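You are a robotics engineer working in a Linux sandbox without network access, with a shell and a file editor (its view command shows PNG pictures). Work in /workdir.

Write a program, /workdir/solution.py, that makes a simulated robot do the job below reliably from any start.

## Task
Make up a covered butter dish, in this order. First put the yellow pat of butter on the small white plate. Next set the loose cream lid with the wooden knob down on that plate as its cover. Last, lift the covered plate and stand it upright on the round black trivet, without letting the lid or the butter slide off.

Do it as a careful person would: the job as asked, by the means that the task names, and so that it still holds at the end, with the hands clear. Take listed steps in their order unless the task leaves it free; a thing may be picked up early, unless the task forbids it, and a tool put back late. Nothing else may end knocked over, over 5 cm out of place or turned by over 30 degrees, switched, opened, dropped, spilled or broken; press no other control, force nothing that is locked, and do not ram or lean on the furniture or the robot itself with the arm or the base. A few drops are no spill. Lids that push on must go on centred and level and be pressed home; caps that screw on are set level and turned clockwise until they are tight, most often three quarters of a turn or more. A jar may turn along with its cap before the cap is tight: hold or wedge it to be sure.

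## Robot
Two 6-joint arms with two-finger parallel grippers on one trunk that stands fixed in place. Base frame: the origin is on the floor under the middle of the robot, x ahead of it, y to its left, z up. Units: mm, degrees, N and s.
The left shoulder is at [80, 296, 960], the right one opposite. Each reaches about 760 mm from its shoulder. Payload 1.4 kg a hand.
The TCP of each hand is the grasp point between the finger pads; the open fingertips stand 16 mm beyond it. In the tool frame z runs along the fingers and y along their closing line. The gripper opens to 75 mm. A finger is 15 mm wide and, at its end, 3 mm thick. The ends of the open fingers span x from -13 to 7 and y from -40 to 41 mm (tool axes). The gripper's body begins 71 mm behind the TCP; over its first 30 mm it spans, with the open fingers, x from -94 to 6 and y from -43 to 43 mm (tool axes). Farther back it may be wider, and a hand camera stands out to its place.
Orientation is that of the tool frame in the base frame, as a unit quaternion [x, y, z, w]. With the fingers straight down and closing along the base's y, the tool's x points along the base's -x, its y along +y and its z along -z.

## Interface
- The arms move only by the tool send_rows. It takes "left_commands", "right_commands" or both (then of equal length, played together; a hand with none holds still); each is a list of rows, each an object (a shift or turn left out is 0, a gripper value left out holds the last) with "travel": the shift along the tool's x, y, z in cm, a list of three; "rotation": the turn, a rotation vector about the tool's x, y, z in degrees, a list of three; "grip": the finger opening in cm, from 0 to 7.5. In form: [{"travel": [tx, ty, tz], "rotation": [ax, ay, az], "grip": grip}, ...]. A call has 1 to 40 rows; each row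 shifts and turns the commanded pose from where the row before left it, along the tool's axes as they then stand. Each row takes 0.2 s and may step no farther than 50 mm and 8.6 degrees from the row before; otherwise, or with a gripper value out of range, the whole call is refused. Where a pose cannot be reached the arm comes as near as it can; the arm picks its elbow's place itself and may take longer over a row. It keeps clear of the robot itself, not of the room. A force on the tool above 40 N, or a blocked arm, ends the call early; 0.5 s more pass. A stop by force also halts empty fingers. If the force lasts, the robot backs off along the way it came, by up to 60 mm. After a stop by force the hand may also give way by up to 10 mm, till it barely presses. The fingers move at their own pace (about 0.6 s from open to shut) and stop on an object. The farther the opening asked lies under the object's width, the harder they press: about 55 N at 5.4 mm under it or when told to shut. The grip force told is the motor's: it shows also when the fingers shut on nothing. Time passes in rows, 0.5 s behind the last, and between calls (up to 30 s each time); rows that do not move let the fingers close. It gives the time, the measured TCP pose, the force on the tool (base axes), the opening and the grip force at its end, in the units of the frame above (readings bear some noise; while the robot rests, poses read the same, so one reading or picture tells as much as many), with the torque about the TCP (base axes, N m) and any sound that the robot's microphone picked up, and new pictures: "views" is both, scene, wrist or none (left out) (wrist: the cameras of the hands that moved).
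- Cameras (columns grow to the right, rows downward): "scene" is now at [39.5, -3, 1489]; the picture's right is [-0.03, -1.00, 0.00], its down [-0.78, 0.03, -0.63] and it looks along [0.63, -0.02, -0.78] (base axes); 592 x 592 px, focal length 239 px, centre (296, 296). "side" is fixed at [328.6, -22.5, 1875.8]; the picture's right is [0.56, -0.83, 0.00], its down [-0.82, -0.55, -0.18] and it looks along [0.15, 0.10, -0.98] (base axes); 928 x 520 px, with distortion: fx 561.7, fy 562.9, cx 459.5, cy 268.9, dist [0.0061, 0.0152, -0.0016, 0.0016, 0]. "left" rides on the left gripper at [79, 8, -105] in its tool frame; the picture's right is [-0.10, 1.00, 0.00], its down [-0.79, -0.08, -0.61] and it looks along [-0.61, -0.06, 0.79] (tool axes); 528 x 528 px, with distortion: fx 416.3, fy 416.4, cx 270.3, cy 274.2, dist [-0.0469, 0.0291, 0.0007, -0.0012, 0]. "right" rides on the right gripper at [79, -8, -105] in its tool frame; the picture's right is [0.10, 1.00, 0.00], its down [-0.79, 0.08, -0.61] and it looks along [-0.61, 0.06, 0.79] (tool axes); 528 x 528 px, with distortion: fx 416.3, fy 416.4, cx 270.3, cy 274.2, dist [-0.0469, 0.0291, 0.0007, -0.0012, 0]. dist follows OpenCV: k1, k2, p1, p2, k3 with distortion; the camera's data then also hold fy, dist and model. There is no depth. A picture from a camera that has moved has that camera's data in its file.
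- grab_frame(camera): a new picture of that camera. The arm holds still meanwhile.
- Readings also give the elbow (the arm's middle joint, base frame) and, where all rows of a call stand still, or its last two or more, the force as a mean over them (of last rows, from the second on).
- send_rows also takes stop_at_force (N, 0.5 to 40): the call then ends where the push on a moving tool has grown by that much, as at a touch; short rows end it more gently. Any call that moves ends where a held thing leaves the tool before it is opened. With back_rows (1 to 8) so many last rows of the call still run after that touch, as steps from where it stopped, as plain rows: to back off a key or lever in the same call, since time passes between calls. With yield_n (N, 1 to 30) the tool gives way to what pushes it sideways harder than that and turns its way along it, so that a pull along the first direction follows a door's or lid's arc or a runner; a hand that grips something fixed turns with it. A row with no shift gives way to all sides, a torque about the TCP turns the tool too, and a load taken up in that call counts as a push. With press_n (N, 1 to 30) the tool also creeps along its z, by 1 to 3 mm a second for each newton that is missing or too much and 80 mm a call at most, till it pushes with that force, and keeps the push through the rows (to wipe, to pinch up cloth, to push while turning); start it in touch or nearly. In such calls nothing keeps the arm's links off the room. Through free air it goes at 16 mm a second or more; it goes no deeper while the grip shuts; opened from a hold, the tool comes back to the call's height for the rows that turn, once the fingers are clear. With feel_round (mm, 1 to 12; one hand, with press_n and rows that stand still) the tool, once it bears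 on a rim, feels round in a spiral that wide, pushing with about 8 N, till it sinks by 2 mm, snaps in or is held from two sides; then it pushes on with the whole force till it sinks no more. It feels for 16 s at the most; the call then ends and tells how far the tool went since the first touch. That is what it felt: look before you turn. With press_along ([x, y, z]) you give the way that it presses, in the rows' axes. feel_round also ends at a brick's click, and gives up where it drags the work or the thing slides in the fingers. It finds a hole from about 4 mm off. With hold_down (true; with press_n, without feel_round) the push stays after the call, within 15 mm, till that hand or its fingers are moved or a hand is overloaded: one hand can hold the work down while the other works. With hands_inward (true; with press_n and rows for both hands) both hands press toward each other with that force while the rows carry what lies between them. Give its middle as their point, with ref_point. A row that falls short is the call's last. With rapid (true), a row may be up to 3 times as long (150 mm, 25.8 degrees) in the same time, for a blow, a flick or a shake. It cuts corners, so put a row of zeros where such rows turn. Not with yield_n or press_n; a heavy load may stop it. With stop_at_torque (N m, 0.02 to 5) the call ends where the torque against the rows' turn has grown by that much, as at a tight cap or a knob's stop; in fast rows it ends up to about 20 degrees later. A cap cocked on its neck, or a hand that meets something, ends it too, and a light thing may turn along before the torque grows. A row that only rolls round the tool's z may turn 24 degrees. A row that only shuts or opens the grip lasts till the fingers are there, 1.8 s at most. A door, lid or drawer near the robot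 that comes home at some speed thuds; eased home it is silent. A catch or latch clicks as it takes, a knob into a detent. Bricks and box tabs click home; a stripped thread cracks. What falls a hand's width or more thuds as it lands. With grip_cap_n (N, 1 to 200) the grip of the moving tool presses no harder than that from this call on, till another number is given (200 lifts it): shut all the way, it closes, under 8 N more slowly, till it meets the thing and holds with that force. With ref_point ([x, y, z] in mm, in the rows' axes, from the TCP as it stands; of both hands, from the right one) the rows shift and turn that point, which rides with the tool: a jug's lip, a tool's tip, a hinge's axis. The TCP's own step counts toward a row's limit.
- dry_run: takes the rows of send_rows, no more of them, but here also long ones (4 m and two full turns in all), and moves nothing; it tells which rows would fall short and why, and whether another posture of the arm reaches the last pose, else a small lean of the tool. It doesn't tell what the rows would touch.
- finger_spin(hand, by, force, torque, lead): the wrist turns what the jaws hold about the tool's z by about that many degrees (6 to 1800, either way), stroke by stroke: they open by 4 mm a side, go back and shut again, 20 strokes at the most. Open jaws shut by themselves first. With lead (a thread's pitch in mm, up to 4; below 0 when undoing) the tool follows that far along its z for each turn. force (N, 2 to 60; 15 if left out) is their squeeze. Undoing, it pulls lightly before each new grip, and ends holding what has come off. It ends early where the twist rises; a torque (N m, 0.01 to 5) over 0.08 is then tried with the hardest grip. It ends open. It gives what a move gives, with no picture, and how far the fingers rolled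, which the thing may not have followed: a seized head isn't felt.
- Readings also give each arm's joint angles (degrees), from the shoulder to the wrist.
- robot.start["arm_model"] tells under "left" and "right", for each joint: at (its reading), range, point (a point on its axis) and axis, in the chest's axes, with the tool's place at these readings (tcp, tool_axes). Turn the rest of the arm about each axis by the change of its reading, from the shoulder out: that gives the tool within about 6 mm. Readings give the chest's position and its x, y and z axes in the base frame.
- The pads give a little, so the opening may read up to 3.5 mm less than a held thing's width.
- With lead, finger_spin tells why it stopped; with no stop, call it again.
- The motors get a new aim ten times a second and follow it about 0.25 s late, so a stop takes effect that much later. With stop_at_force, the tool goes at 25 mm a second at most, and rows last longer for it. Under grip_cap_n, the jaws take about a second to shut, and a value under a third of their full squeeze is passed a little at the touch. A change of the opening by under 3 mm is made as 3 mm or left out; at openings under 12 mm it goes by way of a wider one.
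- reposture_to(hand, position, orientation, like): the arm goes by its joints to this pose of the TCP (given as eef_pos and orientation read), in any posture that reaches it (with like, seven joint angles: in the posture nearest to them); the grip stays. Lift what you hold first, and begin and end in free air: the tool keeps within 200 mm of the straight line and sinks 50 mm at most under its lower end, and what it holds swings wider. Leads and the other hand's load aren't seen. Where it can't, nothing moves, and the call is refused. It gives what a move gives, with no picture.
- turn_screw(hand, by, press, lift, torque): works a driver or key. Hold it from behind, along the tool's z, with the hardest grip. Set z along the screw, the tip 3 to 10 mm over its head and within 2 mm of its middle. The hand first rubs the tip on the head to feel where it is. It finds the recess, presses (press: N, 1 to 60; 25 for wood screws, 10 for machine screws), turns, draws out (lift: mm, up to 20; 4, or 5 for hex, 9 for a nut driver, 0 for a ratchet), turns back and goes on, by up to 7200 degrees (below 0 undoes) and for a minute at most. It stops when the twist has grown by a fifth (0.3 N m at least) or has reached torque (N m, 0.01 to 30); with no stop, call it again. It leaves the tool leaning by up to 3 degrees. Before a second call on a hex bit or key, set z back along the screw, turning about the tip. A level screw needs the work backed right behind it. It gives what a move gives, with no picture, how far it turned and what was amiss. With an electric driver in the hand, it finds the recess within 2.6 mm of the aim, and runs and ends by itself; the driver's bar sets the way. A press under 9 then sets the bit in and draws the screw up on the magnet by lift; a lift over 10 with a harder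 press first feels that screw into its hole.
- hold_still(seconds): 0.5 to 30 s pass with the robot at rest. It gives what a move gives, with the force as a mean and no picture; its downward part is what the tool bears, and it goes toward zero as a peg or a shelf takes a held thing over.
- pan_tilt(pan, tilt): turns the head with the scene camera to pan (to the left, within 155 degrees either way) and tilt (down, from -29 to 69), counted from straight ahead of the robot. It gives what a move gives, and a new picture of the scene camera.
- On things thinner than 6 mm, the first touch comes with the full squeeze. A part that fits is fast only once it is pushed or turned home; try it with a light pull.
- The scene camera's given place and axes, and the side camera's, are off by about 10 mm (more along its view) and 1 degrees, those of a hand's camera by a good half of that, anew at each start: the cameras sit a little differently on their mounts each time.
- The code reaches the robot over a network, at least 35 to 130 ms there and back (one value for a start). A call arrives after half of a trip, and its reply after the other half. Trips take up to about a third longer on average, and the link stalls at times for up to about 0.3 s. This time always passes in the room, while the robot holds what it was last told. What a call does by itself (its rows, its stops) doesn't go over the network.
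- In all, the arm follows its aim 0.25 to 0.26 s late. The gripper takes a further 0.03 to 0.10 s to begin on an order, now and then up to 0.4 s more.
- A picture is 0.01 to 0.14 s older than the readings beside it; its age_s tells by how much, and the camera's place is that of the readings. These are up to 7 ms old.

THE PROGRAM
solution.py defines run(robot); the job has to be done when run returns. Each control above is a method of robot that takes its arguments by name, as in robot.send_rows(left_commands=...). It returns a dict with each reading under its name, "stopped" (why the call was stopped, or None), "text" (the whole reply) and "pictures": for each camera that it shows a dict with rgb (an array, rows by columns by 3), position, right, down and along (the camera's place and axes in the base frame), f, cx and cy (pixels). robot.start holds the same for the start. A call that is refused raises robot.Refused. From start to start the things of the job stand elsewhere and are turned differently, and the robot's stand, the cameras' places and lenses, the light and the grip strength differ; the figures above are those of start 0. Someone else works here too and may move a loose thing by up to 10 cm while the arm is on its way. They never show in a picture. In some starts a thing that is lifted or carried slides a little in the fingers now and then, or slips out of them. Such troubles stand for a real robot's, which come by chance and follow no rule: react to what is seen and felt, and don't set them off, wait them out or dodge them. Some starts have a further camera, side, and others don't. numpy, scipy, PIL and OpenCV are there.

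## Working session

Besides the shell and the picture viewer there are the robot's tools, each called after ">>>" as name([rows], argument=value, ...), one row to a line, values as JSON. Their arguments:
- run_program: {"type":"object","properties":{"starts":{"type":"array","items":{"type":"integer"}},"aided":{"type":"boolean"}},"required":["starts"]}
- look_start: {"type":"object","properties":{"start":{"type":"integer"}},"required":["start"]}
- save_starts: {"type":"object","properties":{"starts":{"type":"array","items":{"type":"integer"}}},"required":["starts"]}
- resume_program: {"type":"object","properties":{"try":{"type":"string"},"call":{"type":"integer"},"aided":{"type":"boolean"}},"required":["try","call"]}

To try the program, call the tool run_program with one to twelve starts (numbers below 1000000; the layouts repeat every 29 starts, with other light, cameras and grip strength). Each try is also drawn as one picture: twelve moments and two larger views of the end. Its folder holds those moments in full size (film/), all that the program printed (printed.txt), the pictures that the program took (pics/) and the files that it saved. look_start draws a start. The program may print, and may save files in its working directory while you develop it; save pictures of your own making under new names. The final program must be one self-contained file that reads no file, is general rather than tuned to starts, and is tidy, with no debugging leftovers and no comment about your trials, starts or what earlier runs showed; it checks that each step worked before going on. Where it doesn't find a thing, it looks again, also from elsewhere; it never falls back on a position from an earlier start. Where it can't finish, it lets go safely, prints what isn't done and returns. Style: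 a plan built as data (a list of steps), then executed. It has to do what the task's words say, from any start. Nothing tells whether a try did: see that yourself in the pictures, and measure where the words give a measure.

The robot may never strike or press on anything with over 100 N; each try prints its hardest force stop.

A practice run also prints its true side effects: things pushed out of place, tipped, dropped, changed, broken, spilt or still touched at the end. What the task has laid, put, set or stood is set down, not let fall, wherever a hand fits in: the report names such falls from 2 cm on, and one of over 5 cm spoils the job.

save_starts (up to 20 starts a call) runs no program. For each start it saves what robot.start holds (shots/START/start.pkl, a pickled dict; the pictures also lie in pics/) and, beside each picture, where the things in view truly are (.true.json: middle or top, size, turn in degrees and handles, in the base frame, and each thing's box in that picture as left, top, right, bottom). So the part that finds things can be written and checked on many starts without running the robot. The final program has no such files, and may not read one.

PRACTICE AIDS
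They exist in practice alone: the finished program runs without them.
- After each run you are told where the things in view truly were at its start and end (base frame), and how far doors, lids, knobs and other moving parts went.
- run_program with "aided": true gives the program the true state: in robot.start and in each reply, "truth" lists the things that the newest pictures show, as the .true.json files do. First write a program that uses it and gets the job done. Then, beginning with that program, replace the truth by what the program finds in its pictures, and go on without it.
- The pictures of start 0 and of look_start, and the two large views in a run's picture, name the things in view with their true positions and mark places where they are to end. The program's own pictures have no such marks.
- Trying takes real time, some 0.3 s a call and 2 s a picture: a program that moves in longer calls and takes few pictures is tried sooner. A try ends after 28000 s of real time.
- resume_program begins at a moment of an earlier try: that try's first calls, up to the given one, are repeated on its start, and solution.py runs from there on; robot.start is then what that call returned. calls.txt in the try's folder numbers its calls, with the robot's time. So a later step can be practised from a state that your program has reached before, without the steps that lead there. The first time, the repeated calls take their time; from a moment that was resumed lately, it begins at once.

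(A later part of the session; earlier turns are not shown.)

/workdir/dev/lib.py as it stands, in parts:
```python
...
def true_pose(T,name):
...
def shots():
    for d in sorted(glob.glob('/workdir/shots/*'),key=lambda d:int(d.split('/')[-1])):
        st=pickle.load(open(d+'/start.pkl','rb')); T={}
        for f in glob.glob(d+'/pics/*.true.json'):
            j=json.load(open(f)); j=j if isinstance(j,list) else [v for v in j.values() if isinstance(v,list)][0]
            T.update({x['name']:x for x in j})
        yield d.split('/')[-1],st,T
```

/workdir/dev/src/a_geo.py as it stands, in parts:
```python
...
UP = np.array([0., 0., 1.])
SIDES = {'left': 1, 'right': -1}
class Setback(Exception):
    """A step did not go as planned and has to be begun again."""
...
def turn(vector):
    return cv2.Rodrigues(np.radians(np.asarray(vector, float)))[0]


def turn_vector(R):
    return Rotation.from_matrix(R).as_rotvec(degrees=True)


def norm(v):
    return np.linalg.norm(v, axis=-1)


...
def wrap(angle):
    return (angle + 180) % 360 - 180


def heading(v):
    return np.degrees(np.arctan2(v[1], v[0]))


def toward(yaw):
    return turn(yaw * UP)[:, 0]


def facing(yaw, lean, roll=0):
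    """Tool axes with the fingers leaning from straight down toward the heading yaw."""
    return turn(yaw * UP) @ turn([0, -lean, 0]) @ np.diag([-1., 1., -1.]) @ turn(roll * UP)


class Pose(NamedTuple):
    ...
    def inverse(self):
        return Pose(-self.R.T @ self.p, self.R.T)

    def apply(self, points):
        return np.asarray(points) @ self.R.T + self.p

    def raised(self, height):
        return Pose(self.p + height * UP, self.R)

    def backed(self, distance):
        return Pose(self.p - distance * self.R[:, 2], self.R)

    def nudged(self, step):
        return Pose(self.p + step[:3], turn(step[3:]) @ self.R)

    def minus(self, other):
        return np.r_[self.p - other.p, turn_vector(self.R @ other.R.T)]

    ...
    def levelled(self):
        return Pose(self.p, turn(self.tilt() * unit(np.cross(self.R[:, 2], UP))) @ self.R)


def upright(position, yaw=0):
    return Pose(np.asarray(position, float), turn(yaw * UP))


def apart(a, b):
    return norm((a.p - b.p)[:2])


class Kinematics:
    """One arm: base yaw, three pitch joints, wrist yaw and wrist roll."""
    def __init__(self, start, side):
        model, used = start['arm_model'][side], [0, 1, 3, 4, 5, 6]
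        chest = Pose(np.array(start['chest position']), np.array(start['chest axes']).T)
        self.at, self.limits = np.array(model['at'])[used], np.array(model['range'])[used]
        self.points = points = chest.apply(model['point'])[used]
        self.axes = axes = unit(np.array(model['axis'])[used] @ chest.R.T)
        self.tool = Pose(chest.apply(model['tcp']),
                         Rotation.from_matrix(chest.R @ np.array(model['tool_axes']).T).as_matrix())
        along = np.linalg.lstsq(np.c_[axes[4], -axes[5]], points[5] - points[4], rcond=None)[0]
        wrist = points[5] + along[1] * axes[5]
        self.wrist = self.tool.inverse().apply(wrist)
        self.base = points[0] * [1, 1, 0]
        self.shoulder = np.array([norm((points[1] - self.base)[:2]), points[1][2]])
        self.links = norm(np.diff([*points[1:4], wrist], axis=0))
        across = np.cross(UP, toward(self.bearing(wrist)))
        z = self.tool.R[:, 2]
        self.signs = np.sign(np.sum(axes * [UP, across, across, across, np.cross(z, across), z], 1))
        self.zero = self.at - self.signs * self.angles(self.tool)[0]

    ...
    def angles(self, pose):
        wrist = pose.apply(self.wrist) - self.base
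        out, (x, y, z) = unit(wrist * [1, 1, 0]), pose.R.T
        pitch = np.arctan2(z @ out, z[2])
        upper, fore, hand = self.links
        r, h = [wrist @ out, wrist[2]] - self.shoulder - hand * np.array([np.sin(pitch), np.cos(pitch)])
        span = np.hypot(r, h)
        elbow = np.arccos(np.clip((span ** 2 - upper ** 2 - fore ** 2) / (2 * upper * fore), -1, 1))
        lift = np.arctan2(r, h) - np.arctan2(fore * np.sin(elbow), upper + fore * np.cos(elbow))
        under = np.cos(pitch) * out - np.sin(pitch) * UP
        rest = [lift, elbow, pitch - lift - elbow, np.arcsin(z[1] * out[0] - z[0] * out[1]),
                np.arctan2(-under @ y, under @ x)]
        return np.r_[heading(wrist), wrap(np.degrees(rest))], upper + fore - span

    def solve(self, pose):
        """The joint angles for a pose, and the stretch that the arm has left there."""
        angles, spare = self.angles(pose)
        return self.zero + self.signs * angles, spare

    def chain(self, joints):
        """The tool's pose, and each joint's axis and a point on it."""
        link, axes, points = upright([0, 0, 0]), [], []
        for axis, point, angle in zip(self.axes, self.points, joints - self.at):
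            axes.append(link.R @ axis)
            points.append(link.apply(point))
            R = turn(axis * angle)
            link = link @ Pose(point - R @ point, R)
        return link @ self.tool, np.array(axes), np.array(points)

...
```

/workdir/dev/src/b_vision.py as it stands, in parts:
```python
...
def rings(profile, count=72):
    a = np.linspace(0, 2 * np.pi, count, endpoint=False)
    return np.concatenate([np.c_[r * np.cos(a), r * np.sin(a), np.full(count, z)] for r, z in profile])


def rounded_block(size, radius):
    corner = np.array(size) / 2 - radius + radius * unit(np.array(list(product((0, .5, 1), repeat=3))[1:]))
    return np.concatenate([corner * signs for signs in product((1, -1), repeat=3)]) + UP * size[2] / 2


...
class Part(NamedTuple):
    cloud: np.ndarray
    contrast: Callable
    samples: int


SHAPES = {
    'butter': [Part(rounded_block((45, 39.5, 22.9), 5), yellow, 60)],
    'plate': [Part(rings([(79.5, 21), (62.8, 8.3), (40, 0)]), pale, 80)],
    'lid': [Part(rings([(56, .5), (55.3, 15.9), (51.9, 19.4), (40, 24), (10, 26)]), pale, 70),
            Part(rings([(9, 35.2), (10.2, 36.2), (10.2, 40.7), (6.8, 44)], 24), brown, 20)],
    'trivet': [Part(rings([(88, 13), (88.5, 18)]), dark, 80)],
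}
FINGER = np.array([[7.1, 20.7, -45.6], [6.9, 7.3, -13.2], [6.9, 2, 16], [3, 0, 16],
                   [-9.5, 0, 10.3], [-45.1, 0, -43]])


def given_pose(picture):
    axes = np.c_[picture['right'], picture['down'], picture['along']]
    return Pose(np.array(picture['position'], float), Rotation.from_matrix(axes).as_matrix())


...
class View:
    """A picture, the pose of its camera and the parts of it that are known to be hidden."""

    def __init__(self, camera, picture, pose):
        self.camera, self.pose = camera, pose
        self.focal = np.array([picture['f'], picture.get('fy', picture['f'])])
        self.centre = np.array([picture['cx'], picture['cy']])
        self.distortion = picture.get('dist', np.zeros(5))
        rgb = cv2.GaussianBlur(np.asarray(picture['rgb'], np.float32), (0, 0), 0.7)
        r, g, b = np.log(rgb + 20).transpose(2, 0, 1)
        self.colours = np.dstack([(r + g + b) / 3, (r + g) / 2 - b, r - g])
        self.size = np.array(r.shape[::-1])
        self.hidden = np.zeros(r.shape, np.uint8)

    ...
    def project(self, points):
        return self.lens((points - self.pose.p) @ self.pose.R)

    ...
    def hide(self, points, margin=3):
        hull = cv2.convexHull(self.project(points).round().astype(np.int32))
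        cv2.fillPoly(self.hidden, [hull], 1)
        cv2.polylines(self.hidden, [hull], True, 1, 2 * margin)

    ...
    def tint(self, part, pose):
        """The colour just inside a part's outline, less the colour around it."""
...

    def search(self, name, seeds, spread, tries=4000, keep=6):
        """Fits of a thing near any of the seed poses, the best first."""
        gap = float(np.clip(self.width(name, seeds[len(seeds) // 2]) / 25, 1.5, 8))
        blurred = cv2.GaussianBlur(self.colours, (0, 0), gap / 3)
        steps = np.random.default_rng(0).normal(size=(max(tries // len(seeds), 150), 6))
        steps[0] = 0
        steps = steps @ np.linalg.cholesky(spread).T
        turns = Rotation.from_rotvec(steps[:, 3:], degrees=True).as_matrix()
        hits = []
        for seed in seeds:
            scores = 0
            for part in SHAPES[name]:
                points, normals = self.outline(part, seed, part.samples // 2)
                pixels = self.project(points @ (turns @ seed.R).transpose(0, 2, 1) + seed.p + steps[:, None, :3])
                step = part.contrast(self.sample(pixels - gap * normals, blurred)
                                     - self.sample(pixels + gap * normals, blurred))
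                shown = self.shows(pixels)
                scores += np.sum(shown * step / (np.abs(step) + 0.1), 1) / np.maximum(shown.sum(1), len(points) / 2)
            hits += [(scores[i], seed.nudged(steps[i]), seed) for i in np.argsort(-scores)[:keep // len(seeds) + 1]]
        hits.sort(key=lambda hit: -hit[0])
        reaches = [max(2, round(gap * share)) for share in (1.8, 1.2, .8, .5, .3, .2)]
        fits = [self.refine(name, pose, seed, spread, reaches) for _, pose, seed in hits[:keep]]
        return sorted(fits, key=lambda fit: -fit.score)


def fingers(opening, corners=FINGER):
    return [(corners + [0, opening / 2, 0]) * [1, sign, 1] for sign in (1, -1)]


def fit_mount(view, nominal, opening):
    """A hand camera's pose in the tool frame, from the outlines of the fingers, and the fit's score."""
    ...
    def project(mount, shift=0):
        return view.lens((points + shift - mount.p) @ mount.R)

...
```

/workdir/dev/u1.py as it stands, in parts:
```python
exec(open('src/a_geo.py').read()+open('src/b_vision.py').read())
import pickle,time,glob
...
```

```bash
cd /workdir/dev/src; python - <<'E'
s=open('b_vision.py').read()
s=s.replace('''    samples: int


SHAPES''','''    samples: int
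    tints: tuple


SHAPES''')
old=s[s.index("SHAPES = {"):s.index("FINGER = ")]
new='''SHAPES = {
    'trivet': [Part(rings([(88, 13), (88.5, 18)]), dark, 80, ((-3, -.12, -.08), (-.12, .12, .08)))],
    'plate': [Part(rings([(79.5, 21), (62.8, 8.3), (40, 0)]), pale, 80, ((-.3, .02, -.05), (2, .25, .1)))],
    'lid': [Part(rings([(56, .5), (55.3, 15.9), (51.9, 19.4), (40, 24), (10, 26)]), pale, 70,
                 ((-.4, .01, -.05), (2, .35, .1))),
            Part(rings([(9, 35.2), (10.2, 36.2), (10.2, 40.7), (6.8, 44)], 24), brown, 20,
                 ((-1.5, .08, .05), (.2, .8, .4)))],
    'butter': [Part(rounded_block((45, 39.5, 22.9), 5), yellow, 60, ((-.6, .17, -.06), (1, .8, .16)))],
}
'''
s=s.replace(old,new)
s=s.replace('''    def search(self''','''    def coloured_like(self, name, pose):
        tints = [(self.tint(part, pose), *part.tints) for part in SHAPES[name]]
        return not any(np.any((tint < low) | (tint > high)) for tint, low, high in tints)

    def search(self''')
s=s.replace('''    def __init__(self, camera, picture, pose):
        self.camera, self.pose = camera, pose
''','''    def __init__(self, picture, pose):
        self.pose = pose
''')
open('b_vision.py','w').write(s)
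s=open('a_geo.py').read()
s=s.replace("self.zero = self.at - self.signs * self.angles(self.tool)[0]","self.zero = self.at - self.signs * self.angles(self.tool)")
s=s.replace("return np.r_[heading(wrist), wrap(np.degrees(rest))], upper + fore - span","return np.r_[heading(wrist), wrap(np.degrees(rest))]")
s=s.replace('''        span = np.hypot(r, h)
        elbow = np.arccos(np.clip((span ** 2 - upper''','''        elbow = np.arccos(np.clip((r ** 2 + h ** 2 - upper''')
old=s[s.index("    def solve("):s.index("    def chain(")]
s=s.replace(old,'''    def solve(self, pose):
        return self.zero + self.signs * self.angles(pose)

    def margin(self, joints):
        """Degrees left to the nearest joint limit or to a stretched elbow."""
        elbow = self.signs[2] * (joints[2] - self.zero[2])
        return min(elbow - 12, *(joints - self.limits[:, 0]), *(self.limits[:, 1] - joints))

''')
open('a_geo.py','w').write(s)
E
cat > c_chart.py <<'E'
# ---------------------------------------------------------------- where things are

# What a thing may rest on: the support, how near its middle, and how far over its base.
RESTS = {'butter': ('plate', 60, 6), 'lid': ('plate', 70, 9), 'plate': ('trivet', 70, 18)}


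class Chart:
    """A Kalman filter over the errors of joints and head camera, the counter's height and the things' places."""

    SLOTS = {'left': slice(0, 6), 'right': slice(6, 12), 'scene': slice(12, 18),
             **{name: slice(19 + 2 * i, 21 + 2 * i) for i, name in enumerate(SHAPES)}}
    COUNTER = 18

    def __init__(self):
        self.state = np.r_[np.zeros(18), 910, np.zeros(8)]
        self.covariance = np.diag(np.r_[[2.2] * 12, 7, 7, 14, [.8] * 3, 8, [500] * 8] ** 2)
        self.yaws, self.askew = {}, {}

    def __getitem__(self, slot):
        return self.state[self.SLOTS[slot]]

    def __contains__(self, name):
        return name in self.yaws

    @property
    def counter(self):
        return self.state[self.COUNTER]

    def resting(self, name, place, yaw=0):
        """The pose that a thing has when it rests at this place."""
        support, within, rise = RESTS.get(name, (None, 0, 0))
        stacked = support in self and norm(place - self[support]) < within
        return upright([*place, self.pose(support).p[2] + rise if stacked else self.counter], yaw)

    def pose(self, name):
        return self.askew.get(name) or self.resting(name, self[name], self.yaws[name])

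    def put(self, name, pose, doubt):
        slot = self.SLOTS[name]
        self.state[slot], self.yaws[name] = pose.p[:2], heading(pose.R[:, 0])
        self.covariance[slot], self.covariance[:, slot] = 0, 0
        self.loosen(name, [doubt ** 2] * 2)
        self.askew.pop(name, None)

    def forget(self, name):
        self.yaws.pop(name, None)

    def loosen(self, slot, variances):
        self.covariance[self.SLOTS[slot], self.SLOTS[slot]] += np.diag(variances)

    def correct(self, H, miss, noise, gate=np.inf):
        spread = H @ self.covariance @ H.T + noise
        if miss @ np.linalg.solve(spread, miss) > gate:
            return False
        gain = np.linalg.solve(spread, H @ self.covariance).T
        self.state += gain @ miss
        self.covariance -= gain @ spread @ gain.T
        return True

    def jacobian(self, eye, name, point):
        """How the pose in which a camera sees a resting thing depends on the state."""
        H = np.zeros((6, len(self.state)))
        H[:, self.SLOTS[eye.name]] = -eye.motions(point)
        H[2, self.COUNTER] = 1
        if name:
            H[:2, self.SLOTS[name]] = np.eye(2)
        return H

    def spread(self, eye, name, point):
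        H = self.jacobian(eye, name, point)
        return H @ self.covariance @ H.T

    def note(self, eye, view, name, fit):
        """Take in a sighting: of a thing where it was, of a moved thing, or of one that lies askew."""
        ray = fit.pose.p - view.pose.p
        width = view.width(name, fit.pose)
        noise = 0.5 * fit.covariance + np.diag([.5, .5, .7, *[.2 + 25 / width] * 3]) ** 2
        noise[:3, :3] += np.outer(ray, ray) * (0.8 / width) ** 2
        H = self.jacobian(eye, name, fit.pose.p)[:5]
        for moved in (False, True):
            if moved or name not in self:
                self.put(name, fit.pose, 100)
            self.loosen(name, [1, 1])
            expected = self.resting(name, self[name])
            miss = np.r_[fit.pose.p - expected.p, np.degrees(np.cross(UP, fit.pose.R[:, 2]))[:2]]
            if self.correct(H, miss, noise[:5, :5], gate=30):
                self.yaws[name] = heading(fit.pose.R[:, 0])
                self.askew.pop(name, None)
                return
        self.askew[name] = fit.pose


def swings(axes, pivots, point):
    """The shift and turn at a point for one degree about each axis."""
    return np.r_[np.radians(np.cross(axes, point - pivots)).T, axes.T]


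E
cat > d_arm.py <<'E'
# ---------------------------------------------------------------- head and arms

class Head:
    name = 'scene'

    def __init__(self, robot, chart):
        self.robot, self.chart = robot, chart
        self.camera = None

    def look(self, pan, tilt):
        picture = self.robot.pan_tilt(pan=pan, tilt=tilt)['pictures']['scene']
        self.chart.loosen(self.name, [.2] * 3 + [.003] * 3)
        error = self.chart[self.name]
        self.camera = given_pose(picture) @ Pose(error[:3], turn(error[3:]))
        return View(picture, self.camera)

    def motions(self, point):
        return np.c_[np.r_[self.camera.R, np.zeros((3, 3))], swings(self.camera.R.T, self.camera.p, point)]


class Arm:
    """An arm with its hand camera. Poses are true ones: the readings corrected by the chart."""

    FRICTION = np.array([.1, .45, .35, .25, .1, .15])
    SAG = np.array([0, 0, 0, .9, .9, .9])

    def __init__(self, robot, chart, name):
        self.robot, self.chart, self.name = robot, chart, name
        self.kinematics = Kinematics(robot.start, name)
        self.slack, self.load = np.zeros(6), (0, np.zeros(3))
        self.read(robot.start)
        self.nominal = self.reading.inverse() @ given_pose(robot.start['pictures'][name])
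        self.mount, self.mount_score, self.looked_from = self.nominal, 0, self.joints
        # The joints' errors mostly cancel at the fingertips.
        H = np.zeros((3, len(chart.state)))
        H[:, chart.SLOTS[name]] = self.motions(self.pose.p)[:3]
        chart.correct(H, np.zeros(3), 10 ** 2 * np.eye(3))

    def read(self, reply):
        self.reading = Pose(np.array(reply[f'{self.name}_eef_pos'], float),
                            Rotation.from_quat(reply[f'{self.name}_orientation']).as_matrix())
        self.joints = self.kinematics.solve(self.reading)
        self.opening = reply[f'{self.name}_opening']

    def error(self, joints):
        """True less read joint angles: the charted errors, and the wrist's sag under hand and load."""
        tool, axes, pivots = self.kinematics.chain(joints)
        torque = sum(np.cross(tool.apply(centre) - pivots, -0.00981 * mass * UP)
                     for mass, centre in ((1, [-44, 0, -130]), self.load))
        return self.chart[self.name] + self.SAG * np.sum(axes * torque, 1)

    @property
    def pose(self):
        return self.kinematics.pose(self.joints + self.error(self.joints))

    def motions(self, point):
        return swings(*self.kinematics.chain(self.joints)[1:], point)

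    def joints_for(self, pose):
        joints = self.kinematics.solve(pose)
        return joints - self.error(joints)

    def margin(self, pose):
        joints = self.kinematics.solve(pose)
        return min(self.kinematics.margin(joints), self.kinematics.margin(joints - self.chart[self.name]))

    def send(self, rows, **options):
        reply = self.robot.send_rows(**{f'{self.name}_commands': rows}, **options)
        self.read(reply)
        if reply['stopped']:
            raise Setback(f'the {self.name} arm was stopped: {reply["stopped"]}')

    def grip(self, opening, squeeze=None):
        options = {'grip_cap_n': squeeze} if squeeze else {}
        self.send([{'grip': opening / 10}] + [{}] * (6 if squeeze else 1), **options)

    def between(self, start, goal, share):
        """A pose on the way to a goal; the way swings round the arm's base."""
        base, bearing = self.kinematics.base, self.kinematics.bearing
        swing = wrap(bearing(goal.p) - bearing(start.p))

        def swung(pose, angle):
            return upright(base, angle) @ Pose(pose.p - base, pose.R)

        return swung(start.nudged(share * swung(goal, -swing).minus(start)), share * swing)

    def way(self, goal, pace):
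        """Joint angles, row by row, that ease from here to a goal by at most pace mm a row."""
        start = self.pose
        for count in range(1, 200):
            shares = np.linspace(0, 1, count + 1)
            shares = shares - 0.5 * np.sin(2 * np.pi * shares) / (2 * np.pi)
            poses = [self.between(start, goal, share) for share in shares]
            way = np.array([self.joints_for(pose) for pose in poses])
            if min(map(self.margin, poses)) < min(0, self.margin(start)):
                way = way[0] + shares[:, None] * (way[-1] - way[0])
                poses = [self.kinematics.pose(joints) for joints in way]
            steps = np.array([b.minus(a) for a, b in zip(poses, poses[1:])])
            if max(norm(steps[:, :3]).max(), 5.5 * norm(steps[:, 3:]).max()) < pace:
                break
        return way - way[0] + self.joints

    def move(self, goal, pace=35):
        """Go toward a pose, leading each joint by its friction."""
        if self.margin(goal) < 0:
            raise Setback(f'the {self.name} arm cannot reach a pose')
        way = self.way(goal, pace)
        for first in range(0, len(way) - 1, 40):
            leg = way[first:first + 41]
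            slack, aims = self.slack, [leg[0] + self.slack]
            for before, after in zip(leg, leg[1:]):
                slack = np.clip(slack + 3 * (after - before), -self.FRICTION, self.FRICTION)
                aims.append(after + slack)
            poses = [self.kinematics.pose(aim) for aim in aims]
            steps = [a.inverse() @ b for a, b in zip(poses, poses[1:])]
            try:
                self.send([{'travel': (step.p / 10).tolist(), 'rotation': turn_vector(step.R).tolist()}
                           for step in steps])
            finally:
                self.slack = np.clip(aims[-1] - self.joints, -self.FRICTION, self.FRICTION)

    def settle(self, goal, within, pace=12, tries=5):
        """Go to a pose and correct until the hand is within so many mm of it."""
        for _ in range(tries):
            miss = goal.minus(self.pose)
            if max(norm(miss[:3]), norm(miss[3:])) < within:
                break
            self.move(goal, pace)

    def look(self, empty):
        picture = self.robot.grab_frame(camera=self.name)['pictures'][self.name]
        view = View(picture, None)
        if empty and self.mount_score < 0.65:
            mount, score = fit_mount(view, self.nominal, self.opening)
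            if score > self.mount_score:
                self.mount, self.mount_score = mount, score
        self.chart.loosen(self.name, 0.002 * np.abs(self.joints - self.looked_from) + 0.003)
        self.looked_from, tool = self.joints, self.pose
        view.pose = tool @ self.mount
        for finger in fingers(self.opening, np.r_[FINGER, [[-70, 0, -75], [7, 30, -65]]]):
            view.hide(tool.apply(finger))
        view.hidden[int(view.project(tool.apply([7, 0, -60]))[1]):] = 1
        return view

    def park(self):
        """Up, then out to the side, clear of the counter and of the head camera's sight."""
        sign = SIDES[self.name]
        goal = Pose(self.kinematics.base + 240 * toward(42 * sign) + 1030 * UP, facing(40 * sign, 15))
        if norm(goal.p - self.pose.p) < 40:
            return
        for height in (95, 75, 55):
            above = self.pose.raised(self.chart.counter + height - self.pose.p[2])
            if above.p[2] > self.pose.p[2] + 10 and self.margin(above) > 0:
                self.move(above)
                break
        self.move(goal)


E
cat > e_job.py <<'E'
# ---------------------------------------------------------------- the plan

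def pinch(point, R, pad=(-1, 0, 7)):
    """The tool pose that has the middle of the finger pads at a point."""
    return Pose(point - R @ pad, R)


def grips_on_block(pose, bearing, sign):
    for lean, face, skew in product(range(15, 50, 5), range(4), (0, -10, 10, -20, 20)):
        yaw = heading(pose.R[:, 0]) + 90 * face + skew
        if abs(wrap(yaw - bearing)) < 50:
            yield (0.3 * abs(lean - 20) + 0.02 * skew ** 2 + 0.1 * abs(wrap(yaw - bearing)),
                   pinch(pose.apply([0, 0, 14]), facing(yaw, lean)))


def grips_on_knob(pose, bearing, sign):
    for lean, skew in product(range(15, 55, 5), (0, -20, 20)):
        yield 0.3 * abs(lean - 20) + 0.2 * abs(skew), pinch(pose.apply([0, 0, 40]), facing(bearing + skew, lean))


def grips_on_rim(pose, bearing, sign):
    for lean, skew in product((58, 61), (0, -15, 15, -30, 30, -45, 45)):
        rim = pose.p - 79.5 * toward(bearing + skew) + 19.5 * UP
        yield lean - 58 + 0.2 * abs(skew), pinch(rim, facing(bearing + skew, lean, -90 * sign), (-2, 0, 1))


@dataclass(frozen=True)
class Step:
    words: str
    thing: str
    onto: str
    within: float           # how near the support's middle the thing has to end
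    grips: Callable         # costs and tool poses for taking the thing
    opening: float          # of the fingers before they shut
    held: tuple             # the range of the opening with the thing between them
    squeeze: float          # N
    mass: float             # kg
    height: float           # of the thing's base over the counter while it is carried
    pace: float             # mm a row while it is carried
    leeway: tuple           # how far it may be set down short (mm) and leaning (degrees)
    riders: tuple = ()      # what is carried along


PLAN = [
    Step('put the butter on the plate', 'butter', 'plate', within=16, grips=grips_on_block, opening=70,
         held=(30, 56), squeeze=3.5, mass=0.03, height=34, pace=18, leeway=(6, 10)),
    Step('cover the plate with the lid', 'lid', 'plate', within=7, grips=grips_on_knob, opening=46,
         held=(12, 25), squeeze=35, mass=0.12, height=42, pace=15, leeway=(0, 4)),
    Step('stand the covered plate on the trivet', 'plate', 'trivet', within=35, grips=grips_on_rim, opening=16,
         held=(0.5, 9), squeeze=200, mass=0.35, height=34, pace=9, leeway=(24, 0), riders=('lid', 'butter')),
]

# Balls that hold the hand, in the tool frame: x, y, z and radius.
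BODY = np.array([[82, 0, -110, 24], [-16, 22, -88, 22], [-16, -22, -88, 22], [-44, 0, -150, 45]])
TIPS = np.array([[0, 38, 8, 8], [0, -38, 8, 8], [-8, 44, -30, 16], [-8, -44, -30, 16]])
LEAST_SCORE = {'trivet': 0.6, 'plate': 0.5, 'lid': 0.42, 'butter': 0.42}
SURVEYS = [(0, 48), (18, 52), (-18, 52)]


# ---------------------------------------------------------------- carrying it out

class Job:
    def __init__(self, robot):
        self.chart = Chart()
        self.head = Head(robot, self.chart)
        self.arms = [Arm(robot, self.chart, side) for side in SIDES]
        self.hold = None

    # Seeing

    def seeds(self, name, places):
        yaws = range(0, 180, 30) if name == 'butter' else [0]
        return [self.chart.resting(name, np.array(place), self.chart.yaws.get(name, 0) + yaw)
                for place in places for yaw in yaws]

    def spot(self, eye, view, name, places=None):
        """Look for a thing where it is charted, or else near the given places, and chart it."""
        near = places is None
        seeds = self.seeds(name, [self.chart[name]] if near else places)
        spread = self.chart.spread(eye, name if near else None, seeds[len(seeds) // 2].p)
        wander = 3 if near else 35
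        spread += np.diag([wander, wander, 3, 1, 1, 12 if name == 'butter' else 0.1]) ** 2
        for fit in view.search(name, seeds, spread, *((4000, 6) if near else (40000, 20))):
            if fit.score > (0.42 if near else LEAST_SCORE[name]) and (near or view.coloured_like(name, fit.pose)):
                self.chart.note(eye, view, name, fit)
                return True
        return False

    def sight(self, eye, view, name):
        """Find a charted thing again, though it may have been moved."""
        hidden = view.hidden.copy()
        for other in SHAPES:
            if other in self.chart and RESTS.get(other, [None])[0] == name and self.stacked(other):
                view.hide(self.chart.pose(other).apply(cloud(other)))
        around = self.chart[name] + list(product((-80, 0, 80), repeat=2))
        found = self.spot(eye, view, name) or self.spot(eye, view, name, around)
        view.hidden = hidden
        return found

    def survey(self):
        """With the arms out of the way, find every thing anew."""
        for arm in self.arms:
            arm.park()
        places = [place for place in product(range(360, 880, 85), range(-595, 600, 85))
                  if min(norm(place - arm.kinematics.base[:2]) for arm in self.arms) < 820]
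        missing = list(SHAPES)
        for name in missing:
            self.chart.forget(name)
        for pan, tilt in SURVEYS:
            view = self.head.look(pan, tilt)
            for name in list(missing):
                view.pose = self.head.corrected()
                if self.spot(self.head, view, name, places):
                    missing.remove(name)
            if not missing or missing == ['butter'] and self.stacked('lid'):
                return
        raise Setback('cannot see the ' + ' and the '.join(missing))

    def stacked(self, name):
        support, within, _ = RESTS[name]
        return name in self.chart and support in self.chart and norm(self.chart[name] - self.chart[support]) < within

    def watch(self, arm, name):
        if not self.sight(arm, arm.look(empty=True), name):
            raise Setback(f'the {name} is not where it was')

    def watch_hold(self, arm, step):
        """See how the thing sits in the fingers, and where it is to go; tell whether that place was seen."""
        if not step.held[0] < arm.opening < step.held[1]:
            raise Setback(f'the {step.thing} is not in the fingers')
        view, tool = arm.look(empty=False), arm.pose
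        spread = np.diag([4., 4, 4, 4, 4, 4]) ** 2
        fit = view.search(step.thing, [tool @ self.hold], spread)[0]
        if fit.score > 0.35:
            self.hold = tool.inverse() @ fit.pose
        for name in (step.thing, *step.riders[:1]):
            view.hide((tool @ self.hold).raised(0 if name == step.thing else RESTS[name][2]).apply(cloud(name)))
        return self.sight(arm, view, step.onto)

    # Choosing poses

    def clearance(self, tool, step):
        """The least gap between the hand and the counter or a thing that the step does not touch."""
        gaps = [np.min(tool.apply(BODY[:, :3])[:, 2] - BODY[:, 3]) - self.chart.counter]
        for name in SHAPES:
            if name in self.chart and name not in (step.thing, *step.riders):
                balls = BODY if name == step.onto else np.r_[BODY, TIPS]
                x, y, z = (tool.apply(balls[:, :3]) - self.chart.pose(name).p).T
                radius, height = EXTENTS[name]
                gaps.append(np.min(np.maximum(np.hypot(x, y) - radius, z - height) - balls[:, 3]))
        return min(gaps)

    def strain(self, arm, step, tool):
        """The cost of working at a pose; it is infinite where the arm cannot."""
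        margin = min(map(arm.margin, (tool, tool.raised(step.height))))
        if margin < 3:
            return np.inf
        return 0.012 * max(40 - margin, 0) ** 2 + 0.1 * max(15 - self.clearance(tool, step), 0) ** 2

    def landing(self, arm, step, hold):
        """The cost and the tool pose for setting a held thing down on its support."""
        point = self.chart.pose(step.onto).p + RESTS[step.thing][2] * UP
        bearing = arm.kinematics.bearing(point)
        out, best = toward(bearing), (np.inf, None)
        for share in (0, .5, 1):
            short, lean = share * np.array(step.leeway)
            for skew in (0, -15, 15, -30, 30, -45, 45):
                R = turn(lean * np.cross(out, UP)) @ turn((bearing + skew - heading(hold.R[2])) * UP)
                tool = Pose(point - short * out, R) @ hold.inverse()
                cost = 12 * share + 0.15 * abs(skew)
                if cost < best[0]:
                    best = min(best, (cost + self.strain(arm, step, tool), tool), key=lambda pair: pair[0])
        return best

    def grasp(self, step, arms):
        """The arm and the tool pose that best serve both taking the thing and setting it down."""
        pose, best = self.chart.pose(step.thing), (np.inf, None, None)
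        for arm in arms:
            for cost, tool in step.grips(pose, arm.kinematics.bearing(pose.p), SIDES[arm.name]):
                cost += self.strain(arm, step, tool) + 0.1 * norm(tool.minus(arm.pose)[3:]) * (len(arms) == 1)
                if cost < best[0] and arm.margin(tool.backed(45)) > 0:
                    cost += min(self.landing(arm, step, tool.inverse() @ pose.levelled())[0], 1000)
                    best = min(best, (cost, arm, tool), key=lambda choice: choice[0])
        if best[0] >= 1000:
            raise Setback(f'no arm reaches both the {step.thing} and the {step.onto}')
        return best[1:]

    # Handling

    def lookout(self, arm, tool):
        """A pose over and short of a grip, from which the hand camera sees the thing."""
        poses = [tool.backed(back).raised(up) for back, up in ((110, 15), (90, 25), (70, 35), (50, 45), (45, 20))]
        return next((pose for pose in poses if arm.margin(pose) > 3), tool.backed(45))

    def take(self, step):
        arm, tool = self.grasp(step, self.arms)
        for other in self.arms:
            if other is not arm:
                other.park()
        arm.grip(max(step.opening, 40))
        for _ in range(4):
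            arm.move(self.lookout(arm, tool))
            before = self.chart.pose(step.thing)
            self.watch(arm, step.thing)
            tool = self.grasp(step, [arm])[1]
            if apart(before, self.chart.pose(step.thing)) > 30:
                continue
            grip = self.chart.pose(step.thing).inverse() @ tool
            arm.grip(step.opening)
            if self.approach(arm, step, grip):
                break
            arm.move(arm.pose.backed(30), 12)
            tool = self.grasp(step, [arm])[1]
        else:
            raise Setback(f'cannot bring the fingers round the {step.thing}')
        pose = self.chart.pose(step.thing)
        arm.grip(0, step.squeeze)
        self.hold = arm.pose.inverse() @ pose
        for name in (step.thing, *step.riders):
            self.chart.forget(name)
        arm.load = step.mass, self.hold.p
        return arm

    def approach(self, arm, step, grip):
        """Bring the open fingers round a thing by eye; false where it has been moved meanwhile."""
        first = self.chart.pose(step.thing)

        def goal():
            pose = self.chart.pose(step.thing)
            yaw = (heading(pose.R[:, 0]) - heading(first.R[:, 0]) + 45) % 90 - 45
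            return Pose(pose.p, turn(yaw * UP) @ first.R) @ grip

        for back, within in ((45, 4), (22, 2), (0, 2)):
            if back < 45:
                arm.settle(goal().backed(back + 7), 4, tries=2)
            arm.settle(goal().backed(back), within, pace=12 if back < 45 else 25)
            before = self.chart.pose(step.thing)
            self.watch(arm, step.thing)
            if apart(before, self.chart.pose(step.thing)) > 12:
                return False
        arm.settle(goal(), 2, tries=3)
        return norm(goal().p - arm.pose.p) < 5

    def carry(self, arm, step):
        def at_height(tool):
            return tool.raised(self.chart.counter + step.height - (tool @ self.hold).p[2])

        def landing():
            tool = self.landing(arm, step, self.hold)[1]
            if tool is None:
                raise Setback(f'the {step.onto} is out of reach')
            return tool

        arm.settle(at_height(arm.pose), 5, step.pace / 2, tries=2)
        for _ in range(12):
            self.watch_hold(arm, step)
            goal = at_height(landing())
            left = apart(goal, arm.pose)
            if left < 8:
                break
            arm.move(arm.between(arm.pose, goal, 1 / np.ceil(left / 130)), step.pace)
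        arm.settle(landing().raised(9), 2.5, 6)
        self.watch_hold(arm, step)
        arm.settle(landing().raised(5), 2, 4, tries=3)
        arm.settle(landing().raised(-1), 2, 3, tries=2)
        self.watch_hold(arm, step)

    def release(self, arm, step):
        pose = arm.pose @ self.hold
        arm.load, self.hold = (0, np.zeros(3)), None
        arm.grip(min(arm.opening + 16, step.opening))
        for name in (step.thing, *step.riders):
            self.chart.put(name, pose, 5)
        arm.move(arm.pose.backed(35), 8)
        arm.move(self.lookout(arm, arm.pose.backed(-35)), 20)
        self.watch(arm, step.thing)

    def execute(self, plan):
        self.survey()
        for step in plan:
            arm = self.take(step)
            self.carry(arm, step)
            self.release(arm, step)
            self.survey()


def run(robot):
    Job(robot).execute(PLAN)
E
python - <<'E'
s=open('b_vision.py').read()
s=s.replace('''def given_pose(''','''def cloud(name):
    return np.concatenate([part.cloud for part in SHAPES[name]])


EXTENTS = {name: (norm(cloud(name)[:, :2]).max(), cloud(name)[:, 2].max()) for name in SHAPES}


def given_pose(''')
open('b_vision.py','w').write(s)
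s=open('d_arm.py').read()
old=s[s.index("        self.camera = None"):s.index("class Arm:")]
s=s.replace(old,'''        self.given = given_pose(robot.start['pictures'][self.name])

    @property
    def camera(self):
        error = self.chart[self.name]
        return self.given @ Pose(error[:3], turn(error[3:]))

    def look(self, pan, tilt):
        picture = self.robot.pan_tilt(pan=pan, tilt=tilt)['pictures'][self.name]
        self.chart.loosen(self.name, [.2] * 3 + [.003] * 3)
        self.given = given_pose(picture)
        return View(picture, self.camera)

    def motions(self, point):
        axes = self.given.R
        return np.c_[np.r_[axes, np.zeros((3, 3))], swings(axes.T, self.given.p, point)]


''')
s=s.replace('''    def motions(self, point):
        return swings(*self''','''    @property
    def camera(self):
        return self.pose @ self.mount

    def motions(self, point):
        return swings(*self''')
s=s.replace("view.pose = tool @ self.mount","view.pose = self.camera")
open('d_arm.py','w').write(s)
s=open('e_job.py').read()
s=s.replace("                view.pose = self.head.corrected()\n","")
s=s.replace("        near = places is None\n","        near, view.pose = places is None, eye.camera\n")
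open('e_job.py','w').write(s)
E
cat > z_debug.py <<'E'


# ---- development harness
import builtins, pickle, time, traceback
_OUT = open('out.txt', 'w')
_LOG = []
_T = {}
np.set_printoptions(precision=1, suppress=True, linewidth=200)
def _p(*a): builtins.print(*a, file=_OUT, flush=True)
def _truth(name):
    try:
        if name == 'butter': return np.array(_T['butter pat']['centre']) - [0, 0, 11]
        if name == 'trivet':
            t = _T['trivet']; return np.array(t['top']) - [0, 0, 18] if 'top' in t else np.array(t['centre']) - [0, 0, 9]
        t = _T['side plate' if name == 'plate' else name]
        return np.array(t['centre']) - [0, 0, 10 if name == 'plate' else 22]
    except KeyError: return None
class _Robot:
    def __init__(s, r): s._r, s.start, s.Refused, s.n, s.pic = r, r.start, r.Refused, 0, None
    def __getattr__(s, k):
        def f(**kw):
            rep = getattr(s._r, k)(**kw); s.n += 1
            d = {a: b for a, b in dict(rep).items() if a != 'text'}
            _LOG.append(('call', s.n, k, kw, d))
            if rep.get('truth') and rep.get('pictures'):
                _T.clear(); _T.update({x['name']: x for x in rep['truth']})
            odd = [(a, b) for a, b in d.items() if 'reach' in a or 'sound' in a or (a == 'stopped' and b)]
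            if odd: _p(s.n, '   !!', odd)
            s.last = rep if 'left_eef_pos' in rep else getattr(s, 'last', None)
            return rep
        return f
def _wrap(cls, name):
    def deco(fn):
        orig = getattr(cls, name)
        setattr(cls, name, lambda self, *a, **k: fn(orig, self, *a, **k))
    return deco
@_wrap(Arm, 'move')
def _(orig, self, goal, *a, **k):
    d = goal.p - self.pose.p
    try: orig(self, goal, *a, **k)
    finally:
        r = _R.last; h = self.name; Z = turn(-self.kinematics.bearing(goal.p) * UP); e = self.pose.minus(goal)
        _p(_R.n, ' move', h[0], goal.p.round().astype(int), 'by', (Z @ d).round().astype(int), 'err', Z @ e[:3], f'{norm(e[3:]):.1f}', 'F', Z @ r[h + '_ft_force'], 'w', self.opening, f'm{self.margin(goal):.0f}')
@_wrap(Arm, 'grip')
def _(orig, self, *a, **k):
    orig(self, *a, **k); _p(_R.n, ' grip', a, self.opening, _R.last[self.name + '_gripper_force'], 't', _R.last['time_s'])
@_wrap(View, 'search')
def _(orig, self, name, seeds, spread, *a, **k):
    fits = orig(self, name, seeds, spread, *a, **k)
    _LOG.append(('search', _R.n, name, tuple(self.pose), [(tuple(f.pose), f.score) for f in fits[:3]], np.packbits(self.hidden), [tuple(x) for x in seeds], spread))
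    t = _truth(name); f = fits[0]
    _p(_R.n, '   fit', name, len(seeds), f'{f.score:.2f}', f.pose.p, f'tilt {f.pose.tilt():.1f}', '' if t is None else f'-true {f.pose.p - t}')
    return fits
@_wrap(Chart, 'note')
def _(orig, self, eye, view, name, fit):
    before = self[name].copy() if name in self else None
    orig(self, eye, view, name, fit); t = _truth(name)
    _p(_R.n, '   note', name, self.pose(name).p, 'ASKEW' if name in self.askew else '', '' if before is None else f'd {self[name] - before}', '' if t is None else f'-true {self.pose(name).p - t}', 'err', self[eye.name])
for _n in ('take', 'carry', 'release', 'survey'):
    def _mk(n):
        @_wrap(Job, n)
        def _(orig, self, *a, **k):
            _p(_R.n, '==', n, [getattr(x, 'thing', getattr(x, 'name', '')) for x in a]); return orig(self, *a, **k)
    _mk(_n)
@_wrap(Job, 'grasp')
def _(orig, self, step, arms, *a, **k):
    t = time.process_time(); out = orig(self, step, arms, *a, **k); arm, tool = out[:2]
    _p(_R.n, '  grasp', arm.name, tool.p, f'lean {180 - tool.tilt():.0f} skew {wrap(heading(tool.R[:, 2]) - arm.kinematics.bearing(tool.p)):.0f} m{arm.margin(tool):.0f} clear {self.clearance(tool, step):.0f} cpu {time.process_time() - t:.1f}')
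    return out
@_wrap(Job, 'watch_hold')
def _(orig, self, arm, step, *a, **k):
    out = orig(self, arm, step, *a, **k)
    _p(_R.n, '   hold', self.hold.p, 'up', self.hold.R[:, 2] * 57.3, 'at', (arm.pose @ self.hold).p, out)
    return out
_run = run
def print(*a): _p('PRINT', *a); builtins.print(*a)
def run(robot):
    global _R
    _R = _Robot(robot)
    try: _run(_R)
    except Exception: _p(traceback.format_exc()); builtins.print('EXC', traceback.format_exc().splitlines()[-1])
    finally: pickle.dump({'start': robot.start, 'log': _LOG}, open('log.pkl', 'wb'))
E
cd ..; cat > build.sh <<'E'
#!/bin/bash
cd /workdir/dev/src
if [ "$1" = final ]; then cat [a-y]_*.py > /workdir/solution.py; else cat [a-z]_*.py > /workdir/solution.py; fi
python -m py_compile /workdir/solution.py && rm -rf /workdir/__pycache__; wc -l /workdir/solution.py
E
chmod +x build.sh; ./build.sh
cat > u4.py <<'E'
from lib import *
class Fake:
    def __init__(s,st): s.start=st
for n,st,T in shots():
    job=Job(Fake(st)); P={k:true_pose(T,k) for k in SHAPES}
    for k in SHAPES:
        if P[k] is not None: job.chart.put(k,P[k],1)
    out=n.ljust(3)
    for step in PLAN:
        if P[step.thing] is None: out+=' | ---'; continue
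        t=time.time()
        try:
            arm,tool=job.grasp(step,job.arms); hold=tool.inverse()@job.chart.pose(step.thing); c,l=job.landing(arm,step,hold)
            f=lambda x:f'{180-x.tilt():.0f}/{wrap(heading(x.R[:,2])-arm.kinematics.bearing(x.p)):+.0f} m{arm.margin(x):.0f} c{job.clearance(x,step):.0f}'
            out+=f' | {arm.name[0]} {f(tool)} > {f(l)} d{apart(l@hold,job.chart.pose(step.onto)):.0f}'.ljust(50)
        except Setback as e: out+=' | '+str(e)
        job.chart.put(step.thing,job.chart.pose(step.onto),1)
    print(out,round(time.time()-t,1))
E
python u4.py
```

```text
1021 /workdir/solution.py
0   | r 30/-11 m46 c50 > 30/+0 m49 c35 d0             | l 30/+0 m50 c76 > 30/+0 m41 c11 d0              | l 58/+0 m28 c26 > 58/+0 m30 c44 d0              0.0
1   | r 30/-34 m43 c36 > 30/+0 m47 c35 d0             | l 35/+0 m55 c64 > 35/+0 m47 c11 d0              | r 58/-0 m29 c26 > 58/-0 m30 c44 d0              0.0
2   | r 45/-40 m57 c14 > 45/-0 m36 c20 d0             | l 30/+0 m44 c76 > 30/+0 m45 c11 d0              | l 58/-18 m28 c26 > 58/+0 m25 c44 d0             0.1
3   | r 35/-5 m62 c38 > 35/+0 m45 c32 d0              | l 30/+0 m48 c76 > 30/+0 m45 c11 d0              | l 58/-18 m28 c26 > 58/+0 m27 c44 d0             0.1
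4   | r 45/-32 m62 c14 > 45/+0 m46 c20 d0             | l 30/+0 m49 c76 > 30/+0 m43 c11 d0              | l 58/+0 m26 c26 > 58/+0 m30 c44 d0              0.0
5   | l 45/+5 m25 c14 > 45/+0 m48 c20 d0              | l 30/+0 m45 c65 > 30/+0 m48 c11 d0              | l 58/-37 m35 c26 > 58/+0 m30 c44 d0             0.0
6   | r 30/+16 m52 c50 > 30/+0 m45 c35 d0             | l 30/+0 m50 c76 > 30/+0 m43 c11 d0              | r 58/-0 m33 c26 > 58/-0 m30 c44 d0              0.0
7   | r 35/-31 m43 c17 > 35/+0 m60 c32 d0             | l 35/+0 m55 c64 > 35/+0 m45 c11 d0              | r 58/+18 m27 c26 > 58/-0 m29 c44 d0             0.1
8   | r 25/-15 m39 c48 > 25/+0 m42 c46 d0             | r 50/+0 m44 c28 > 50/+0 m61 c11 d0              | r 58/-0 m23 c26 > 58/-0 m31 c44 d0              0.1
9   | r 35/-10 m50 c38 > 35/+0 m48 c32 d0             | l 50/+0 m68 c28 > 50/+0 m46 c11 d0              | r 58/-0 m32 c26 > 58/-0 m31 c44 d0              0.1
10  | r 45/-27 m36 c14 > 45/-0 m54 c20 d0             | r 45/+0 m43 c19 > 45/+0 m59 c11 d0              | r 61/+36 m37 c21 > 61/-0 m30 c39 d0             0.1
11  | r 25/-36 m42 c61 > 25/-0 m41 c46 d0             | l 40/+0 m64 c52 > 40/+0 m46 c11 d0              | l 58/+0 m32 c26 > 58/+0 m30 c44 d0              0.0
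12  | r 30/-12 m38 c50 > 30/+0 m48 c35 d0             | l 30/+0 m44 c76 > 30/+0 m43 c11 d0              | r 58/-0 m29 c26 > 58/-0 m31 c44 d0              0.0
13  | r 35/+34 m51 c38 > 35/+0 m38 c32 d0             | l 30/+0 m48 c76 > 30/+0 m46 c11 d0              | l 58/-18 m27 c26 > 58/+0 m31 c44 d0             0.0
14  | l 45/+8 m20 c14 > 45/+0 m69 c20 d0              | l 35/+0 m47 c64 > 35/+0 m47 c11 d0              | l 58/+0 m32 c26 > 58/+0 m30 c44 d0              0.0
15  | r 45/-22 m70 c14 > 45/+0 m38 c20 d0             | l 50/+0 m68 c28 > 50/+0 m50 c11 d0              | r 58/-0 m31 c26 > 58/-0 m30 c44 d0              0.1
16  | r 45/+14 m38 c14 > 45/+0 m63 c20 d0             | l 35/+0 m46 c64 > 35/+0 m53 c11 d0              | r 58/-0 m32 c26 > 58/-0 m30 c44 d0              0.0
17  | r 40/+23 m43 c26 > 40/+0 m56 c32 d0             | l 50/+0 m66 c28 > 50/+0 m39 c11 d0              | r 58/-0 m32 c26 > 58/-0 m28 c44 d0              0.1
18  | l 45/-13 m41 c14 > 45/+0 m72 c20 d0             | l 30/+0 m46 c76 > 30/+0 m41 c11 d0              | l 58/+0 m30 c26 > 58/+0 m27 c44 d0              0.0
19  | r 25/-20 m47 c61 > 25/+0 m40 c46 d0             | r 40/+0 m43 c52 > 40/+0 m60 c11 d0              | r 58/-0 m27 c26 > 58/-0 m27 c44 d0              0.1
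```

```bash
cd /workdir/dev; python - <<'E'
s=open('src/a_geo.py').read()
old=s[s.index("    def margin("):s.index("    def chain(")]
s=s.replace(old,'''    def margin(self, joints):
        """Degrees left to a stretched elbow, or three times those to a joint's limit if that is less."""
        elbow = self.signs[2] * (joints[2] - self.zero[2])
        return min(elbow - 12, 3 * np.min(np.minimum(joints - self.limits[:, 0], self.limits[:, 1] - joints)))

''')
open('src/a_geo.py','w').write(s)
E
python u4.py | cut -c1-150; ./build.sh
```

```text
0   | r 25/-11 m40 c61 > 25/+0 m52 c46 d0             | l 30/+0 m76 c76 > 30/+0 m49 c11 d0              | l 58/+0 m85 c26 > 58/+0 m38 c44 d0          
1   | r 25/-34 m48 c40 > 25/+0 m45 c46 d0             | l 35/+0 m71 c64 > 35/+0 m47 c11 d0              | r 58/-0 m88 c26 > 58/-0 m43 c44 d0          
2   | r 45/-40 m63 c14 > 45/-0 m36 c20 d0             | l 25/+0 m43 c78 > 25/+0 m56 c11 d0              | l 61/+0 m51 c21 > 61/+0 m30 c39 d0          
3   | r 35/-5 m84 c38 > 35/+0 m45 c32 d0              | l 20/+0 m51 c91 > 20/+0 m47 c11 d0              | l 58/+0 m60 c26 > 58/+0 m27 c44 d0          
4   | r 45/-32 m71 c14 > 45/+0 m46 c20 d0             | l 25/+0 m63 c87 > 25/+0 m44 c11 d0              | l 58/+0 m78 c26 > 58/+0 m47 c44 d0          
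5   | l 45/+5 m25 c14 > 45/+0 m101 c20 d0             | l 25/+0 m48 c66 > 25/+0 m71 c11 d0              | l 58/+0 m33 c26 > 58/+0 m43 c44 d0          
6   | r 25/+16 m66 c61 > 25/+0 m38 c46 d0             | l 25/+0 m69 c87 > 25/+0 m46 c11 d0              | r 58/-0 m98 c26 > 58/-0 m48 c44 d0          
7   | r 35/-31 m43 c17 > 35/+0 m78 c32 d0             | l 35/+0 m68 c64 > 35/+0 m45 c11 d0              | r 58/-0 m55 c26 > 58/-0 m29 c44 d0          
8   | r 25/-15 m47 c48 > 25/+0 m57 c46 d0             | r 50/+0 m44 c28 > 50/+0 m88 c11 d0              | r 58/-0 m68 c26 > 58/-0 m50 c44 d0          
9   | r 35/-10 m99 c38 > 35/+0 m48 c32 d0             | l 50/+0 m81 c28 > 50/+0 m46 c11 d0              | r 58/-0 m96 c26 > 58/-0 m60 c44 d0          
10  | r 45/-27 m36 c14 > 45/-0 m95 c20 d0             | r 45/+0 m43 c19 > 45/+0 m90 c11 d0              | r 61/-0 m38 c21 > 61/-0 m30 c39 d0          
11  | r 20/-36 m64 c69 > 20/-0 m42 c57 d0             | l 40/+0 m84 c52 > 40/+0 m46 c11 d0              | l 58/+0 m96 c26 > 58/+0 m46 c44 d0          
12  | r 30/-12 m38 c50 > 30/+0 m55 c35 d0             | l 25/+0 m44 c87 > 25/+0 m47 c11 d0              | r 58/-0 m87 c26 > 58/-0 m54 c44 d0          
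13  | r 35/+34 m65 c38 > 35/+0 m38 c32 d0             | l 20/+0 m52 c98 > 20/+0 m50 c11 d0              | l 58/+0 m55 c26 > 58/+0 m76 c44 d0          
14  | l 45/+8 m20 c14 > 45/+0 m69 c20 d0              | l 35/+0 m47 c64 > 35/+0 m47 c11 d0              | l 58/+0 m97 c26 > 58/+0 m47 c44 d0          
15  | r 45/-22 m80 c14 > 45/+0 m38 c20 d0             | l 50/+0 m68 c28 > 50/+0 m50 c11 d0              | r 58/-0 m94 c26 > 58/-0 m36 c44 d0          
16  | r 45/+14 m38 c14 > 45/+0 m63 c20 d0             | l 35/+0 m46 c64 > 35/+0 m68 c11 d0              | l 58/+0 m65 c26 > 58/+0 m35 c44 d0          
17  | r 40/+23 m43 c26 > 40/+0 m56 c32 d0             | l 50/+0 m66 c28 > 50/+0 m39 c11 d0              | r 58/-0 m96 c26 > 58/-0 m28 c44 d0          
18  | l 45/-13 m41 c14 > 45/+0 m77 c20 d0             | l 30/+0 m60 c76 > 30/+0 m47 c11 d0              | l 58/+0 m89 c26 > 58/+0 m27 c44 d0          
19  | r 20/-20 m73 c72 > 20/+0 m39 c57 d0             | r 40/+0 m43 c52 > 40/+0 m68 c11 d0              | r 58/-0 m81 c26 > 58/-0 m27 c44 d0          
1021 /workdir/solution.py
```

>>> run_program(starts=[0], aided=true)

```text
start 0: the program ran to its end; ended at 165 s after 114 calls; force stops 0; side effects: none; picture: runs/006_start0/film.png
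truly, at the start (base frame, mm): butter pat middle [548.0, -188.0, 921.0]; butter plate top [430.0, -11.0, 916.0], turned -93.0 degrees; lid middle [454.0, 220.0, 932.0], turned -90.0 degrees; side plate middle [430.0, -11.0, 920.0], turned -93.0 degrees; trivet top [765.0, 25.0, 928.0], turned 69.0 degrees; oven mode dial middle [324.0, -462.0, 817.0], turned to 0.0 degrees (shut 0.0, open 270.0); cherry pie middle [499.0, 470.0, 939.0], turned -90.0 degrees; baking unit top drawer middle [581.0, 140.0, 744.0], slid to 0.0 (shut 0.0, open 420.0); front left hob knob middle [488.0, -528.0, 924.0], turned to 0.0 degrees (shut 0.0, open 180.0); back left hob knob middle [488.0, -618.0, 924.0], turned to 0.0 degrees (shut 0.0, open 180.0)
truly, at the end (base frame, mm): butter pat middle [764.0, 23.0, 945.0]; butter plate top [764.0, 24.0, 934.0], turned -74.0 degrees; lid middle [766.0, 19.0, 964.0], turned -97.0 degrees; side plate middle [764.0, 24.0, 938.0], turned -74.0 degrees; trivet top [765.0, 25.0, 928.0], turned 69.0 degrees; oven mode dial middle [324.0, -462.0, 817.0], turned to 0.0 degrees (shut 0.0, open 270.0); cherry pie middle [499.0, 470.0, 939.0], turned -90.0 degrees; front left hob knob middle [488.0, -528.0, 924.0], turned to 0.0 degrees (shut 0.0, open 180.0); white pie dish middle [499.0, 470.0, 932.0], turned -90.0 degrees; back left hob knob middle [488.0, -618.0, 924.0], turned to 0.0 degrees (shut 0.0, open 180.0); back right hob knob middle [488.0, -708.0, 924.0], turned to 0.0 degrees (shut 0.0, open 180.0); pastry strip middle [400.0, 797.0, 916.0]; oven temperature dial middle [324.0, -802.0, 817.0], turned to 0.0 degrees (shut 0.0, open 260.0); pastry strip middle [447.0, 796.0, 916.0]; front right hob knob middle [488.0, -798.0, 924.0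], turned to 0.0 degrees (shut 0.0, open 180.0); pastry strip middle [491.0, 800.0, 916.0]
truly, parts that move: oven mode dial turns from 0 (shut) to 270 (open) degrees: 0 at the start, 0 to 0 on the way, 0 at the end; baking unit top drawer slides from 0 (shut) to 420 (open) mm: 0 at the start, 0 to 0 on the way, 0 at the end; front left hob knob turns from 0 (shut) to 180 (open) degrees: 0 at the start, 0 to 0 on the way, 0 at the end; back left hob knob turns from 0 (shut) to 180 (open) degrees: 0 at the start, 0 to 0 on the way, 0 at the end; back right hob knob turns from 0 (shut) to 180 (open) degrees: 0 at the start, 0 to 0 on the way, 0 at the end; front right hob knob turns from 0 (shut) to 180 (open) degrees: 0 at the start, 0 to 0 on the way, 0 at the end; oven temperature dial turns from 0 (shut) to 260 (open) degrees: 0 at the start, 0 to 0 on the way, 0 at the end
```

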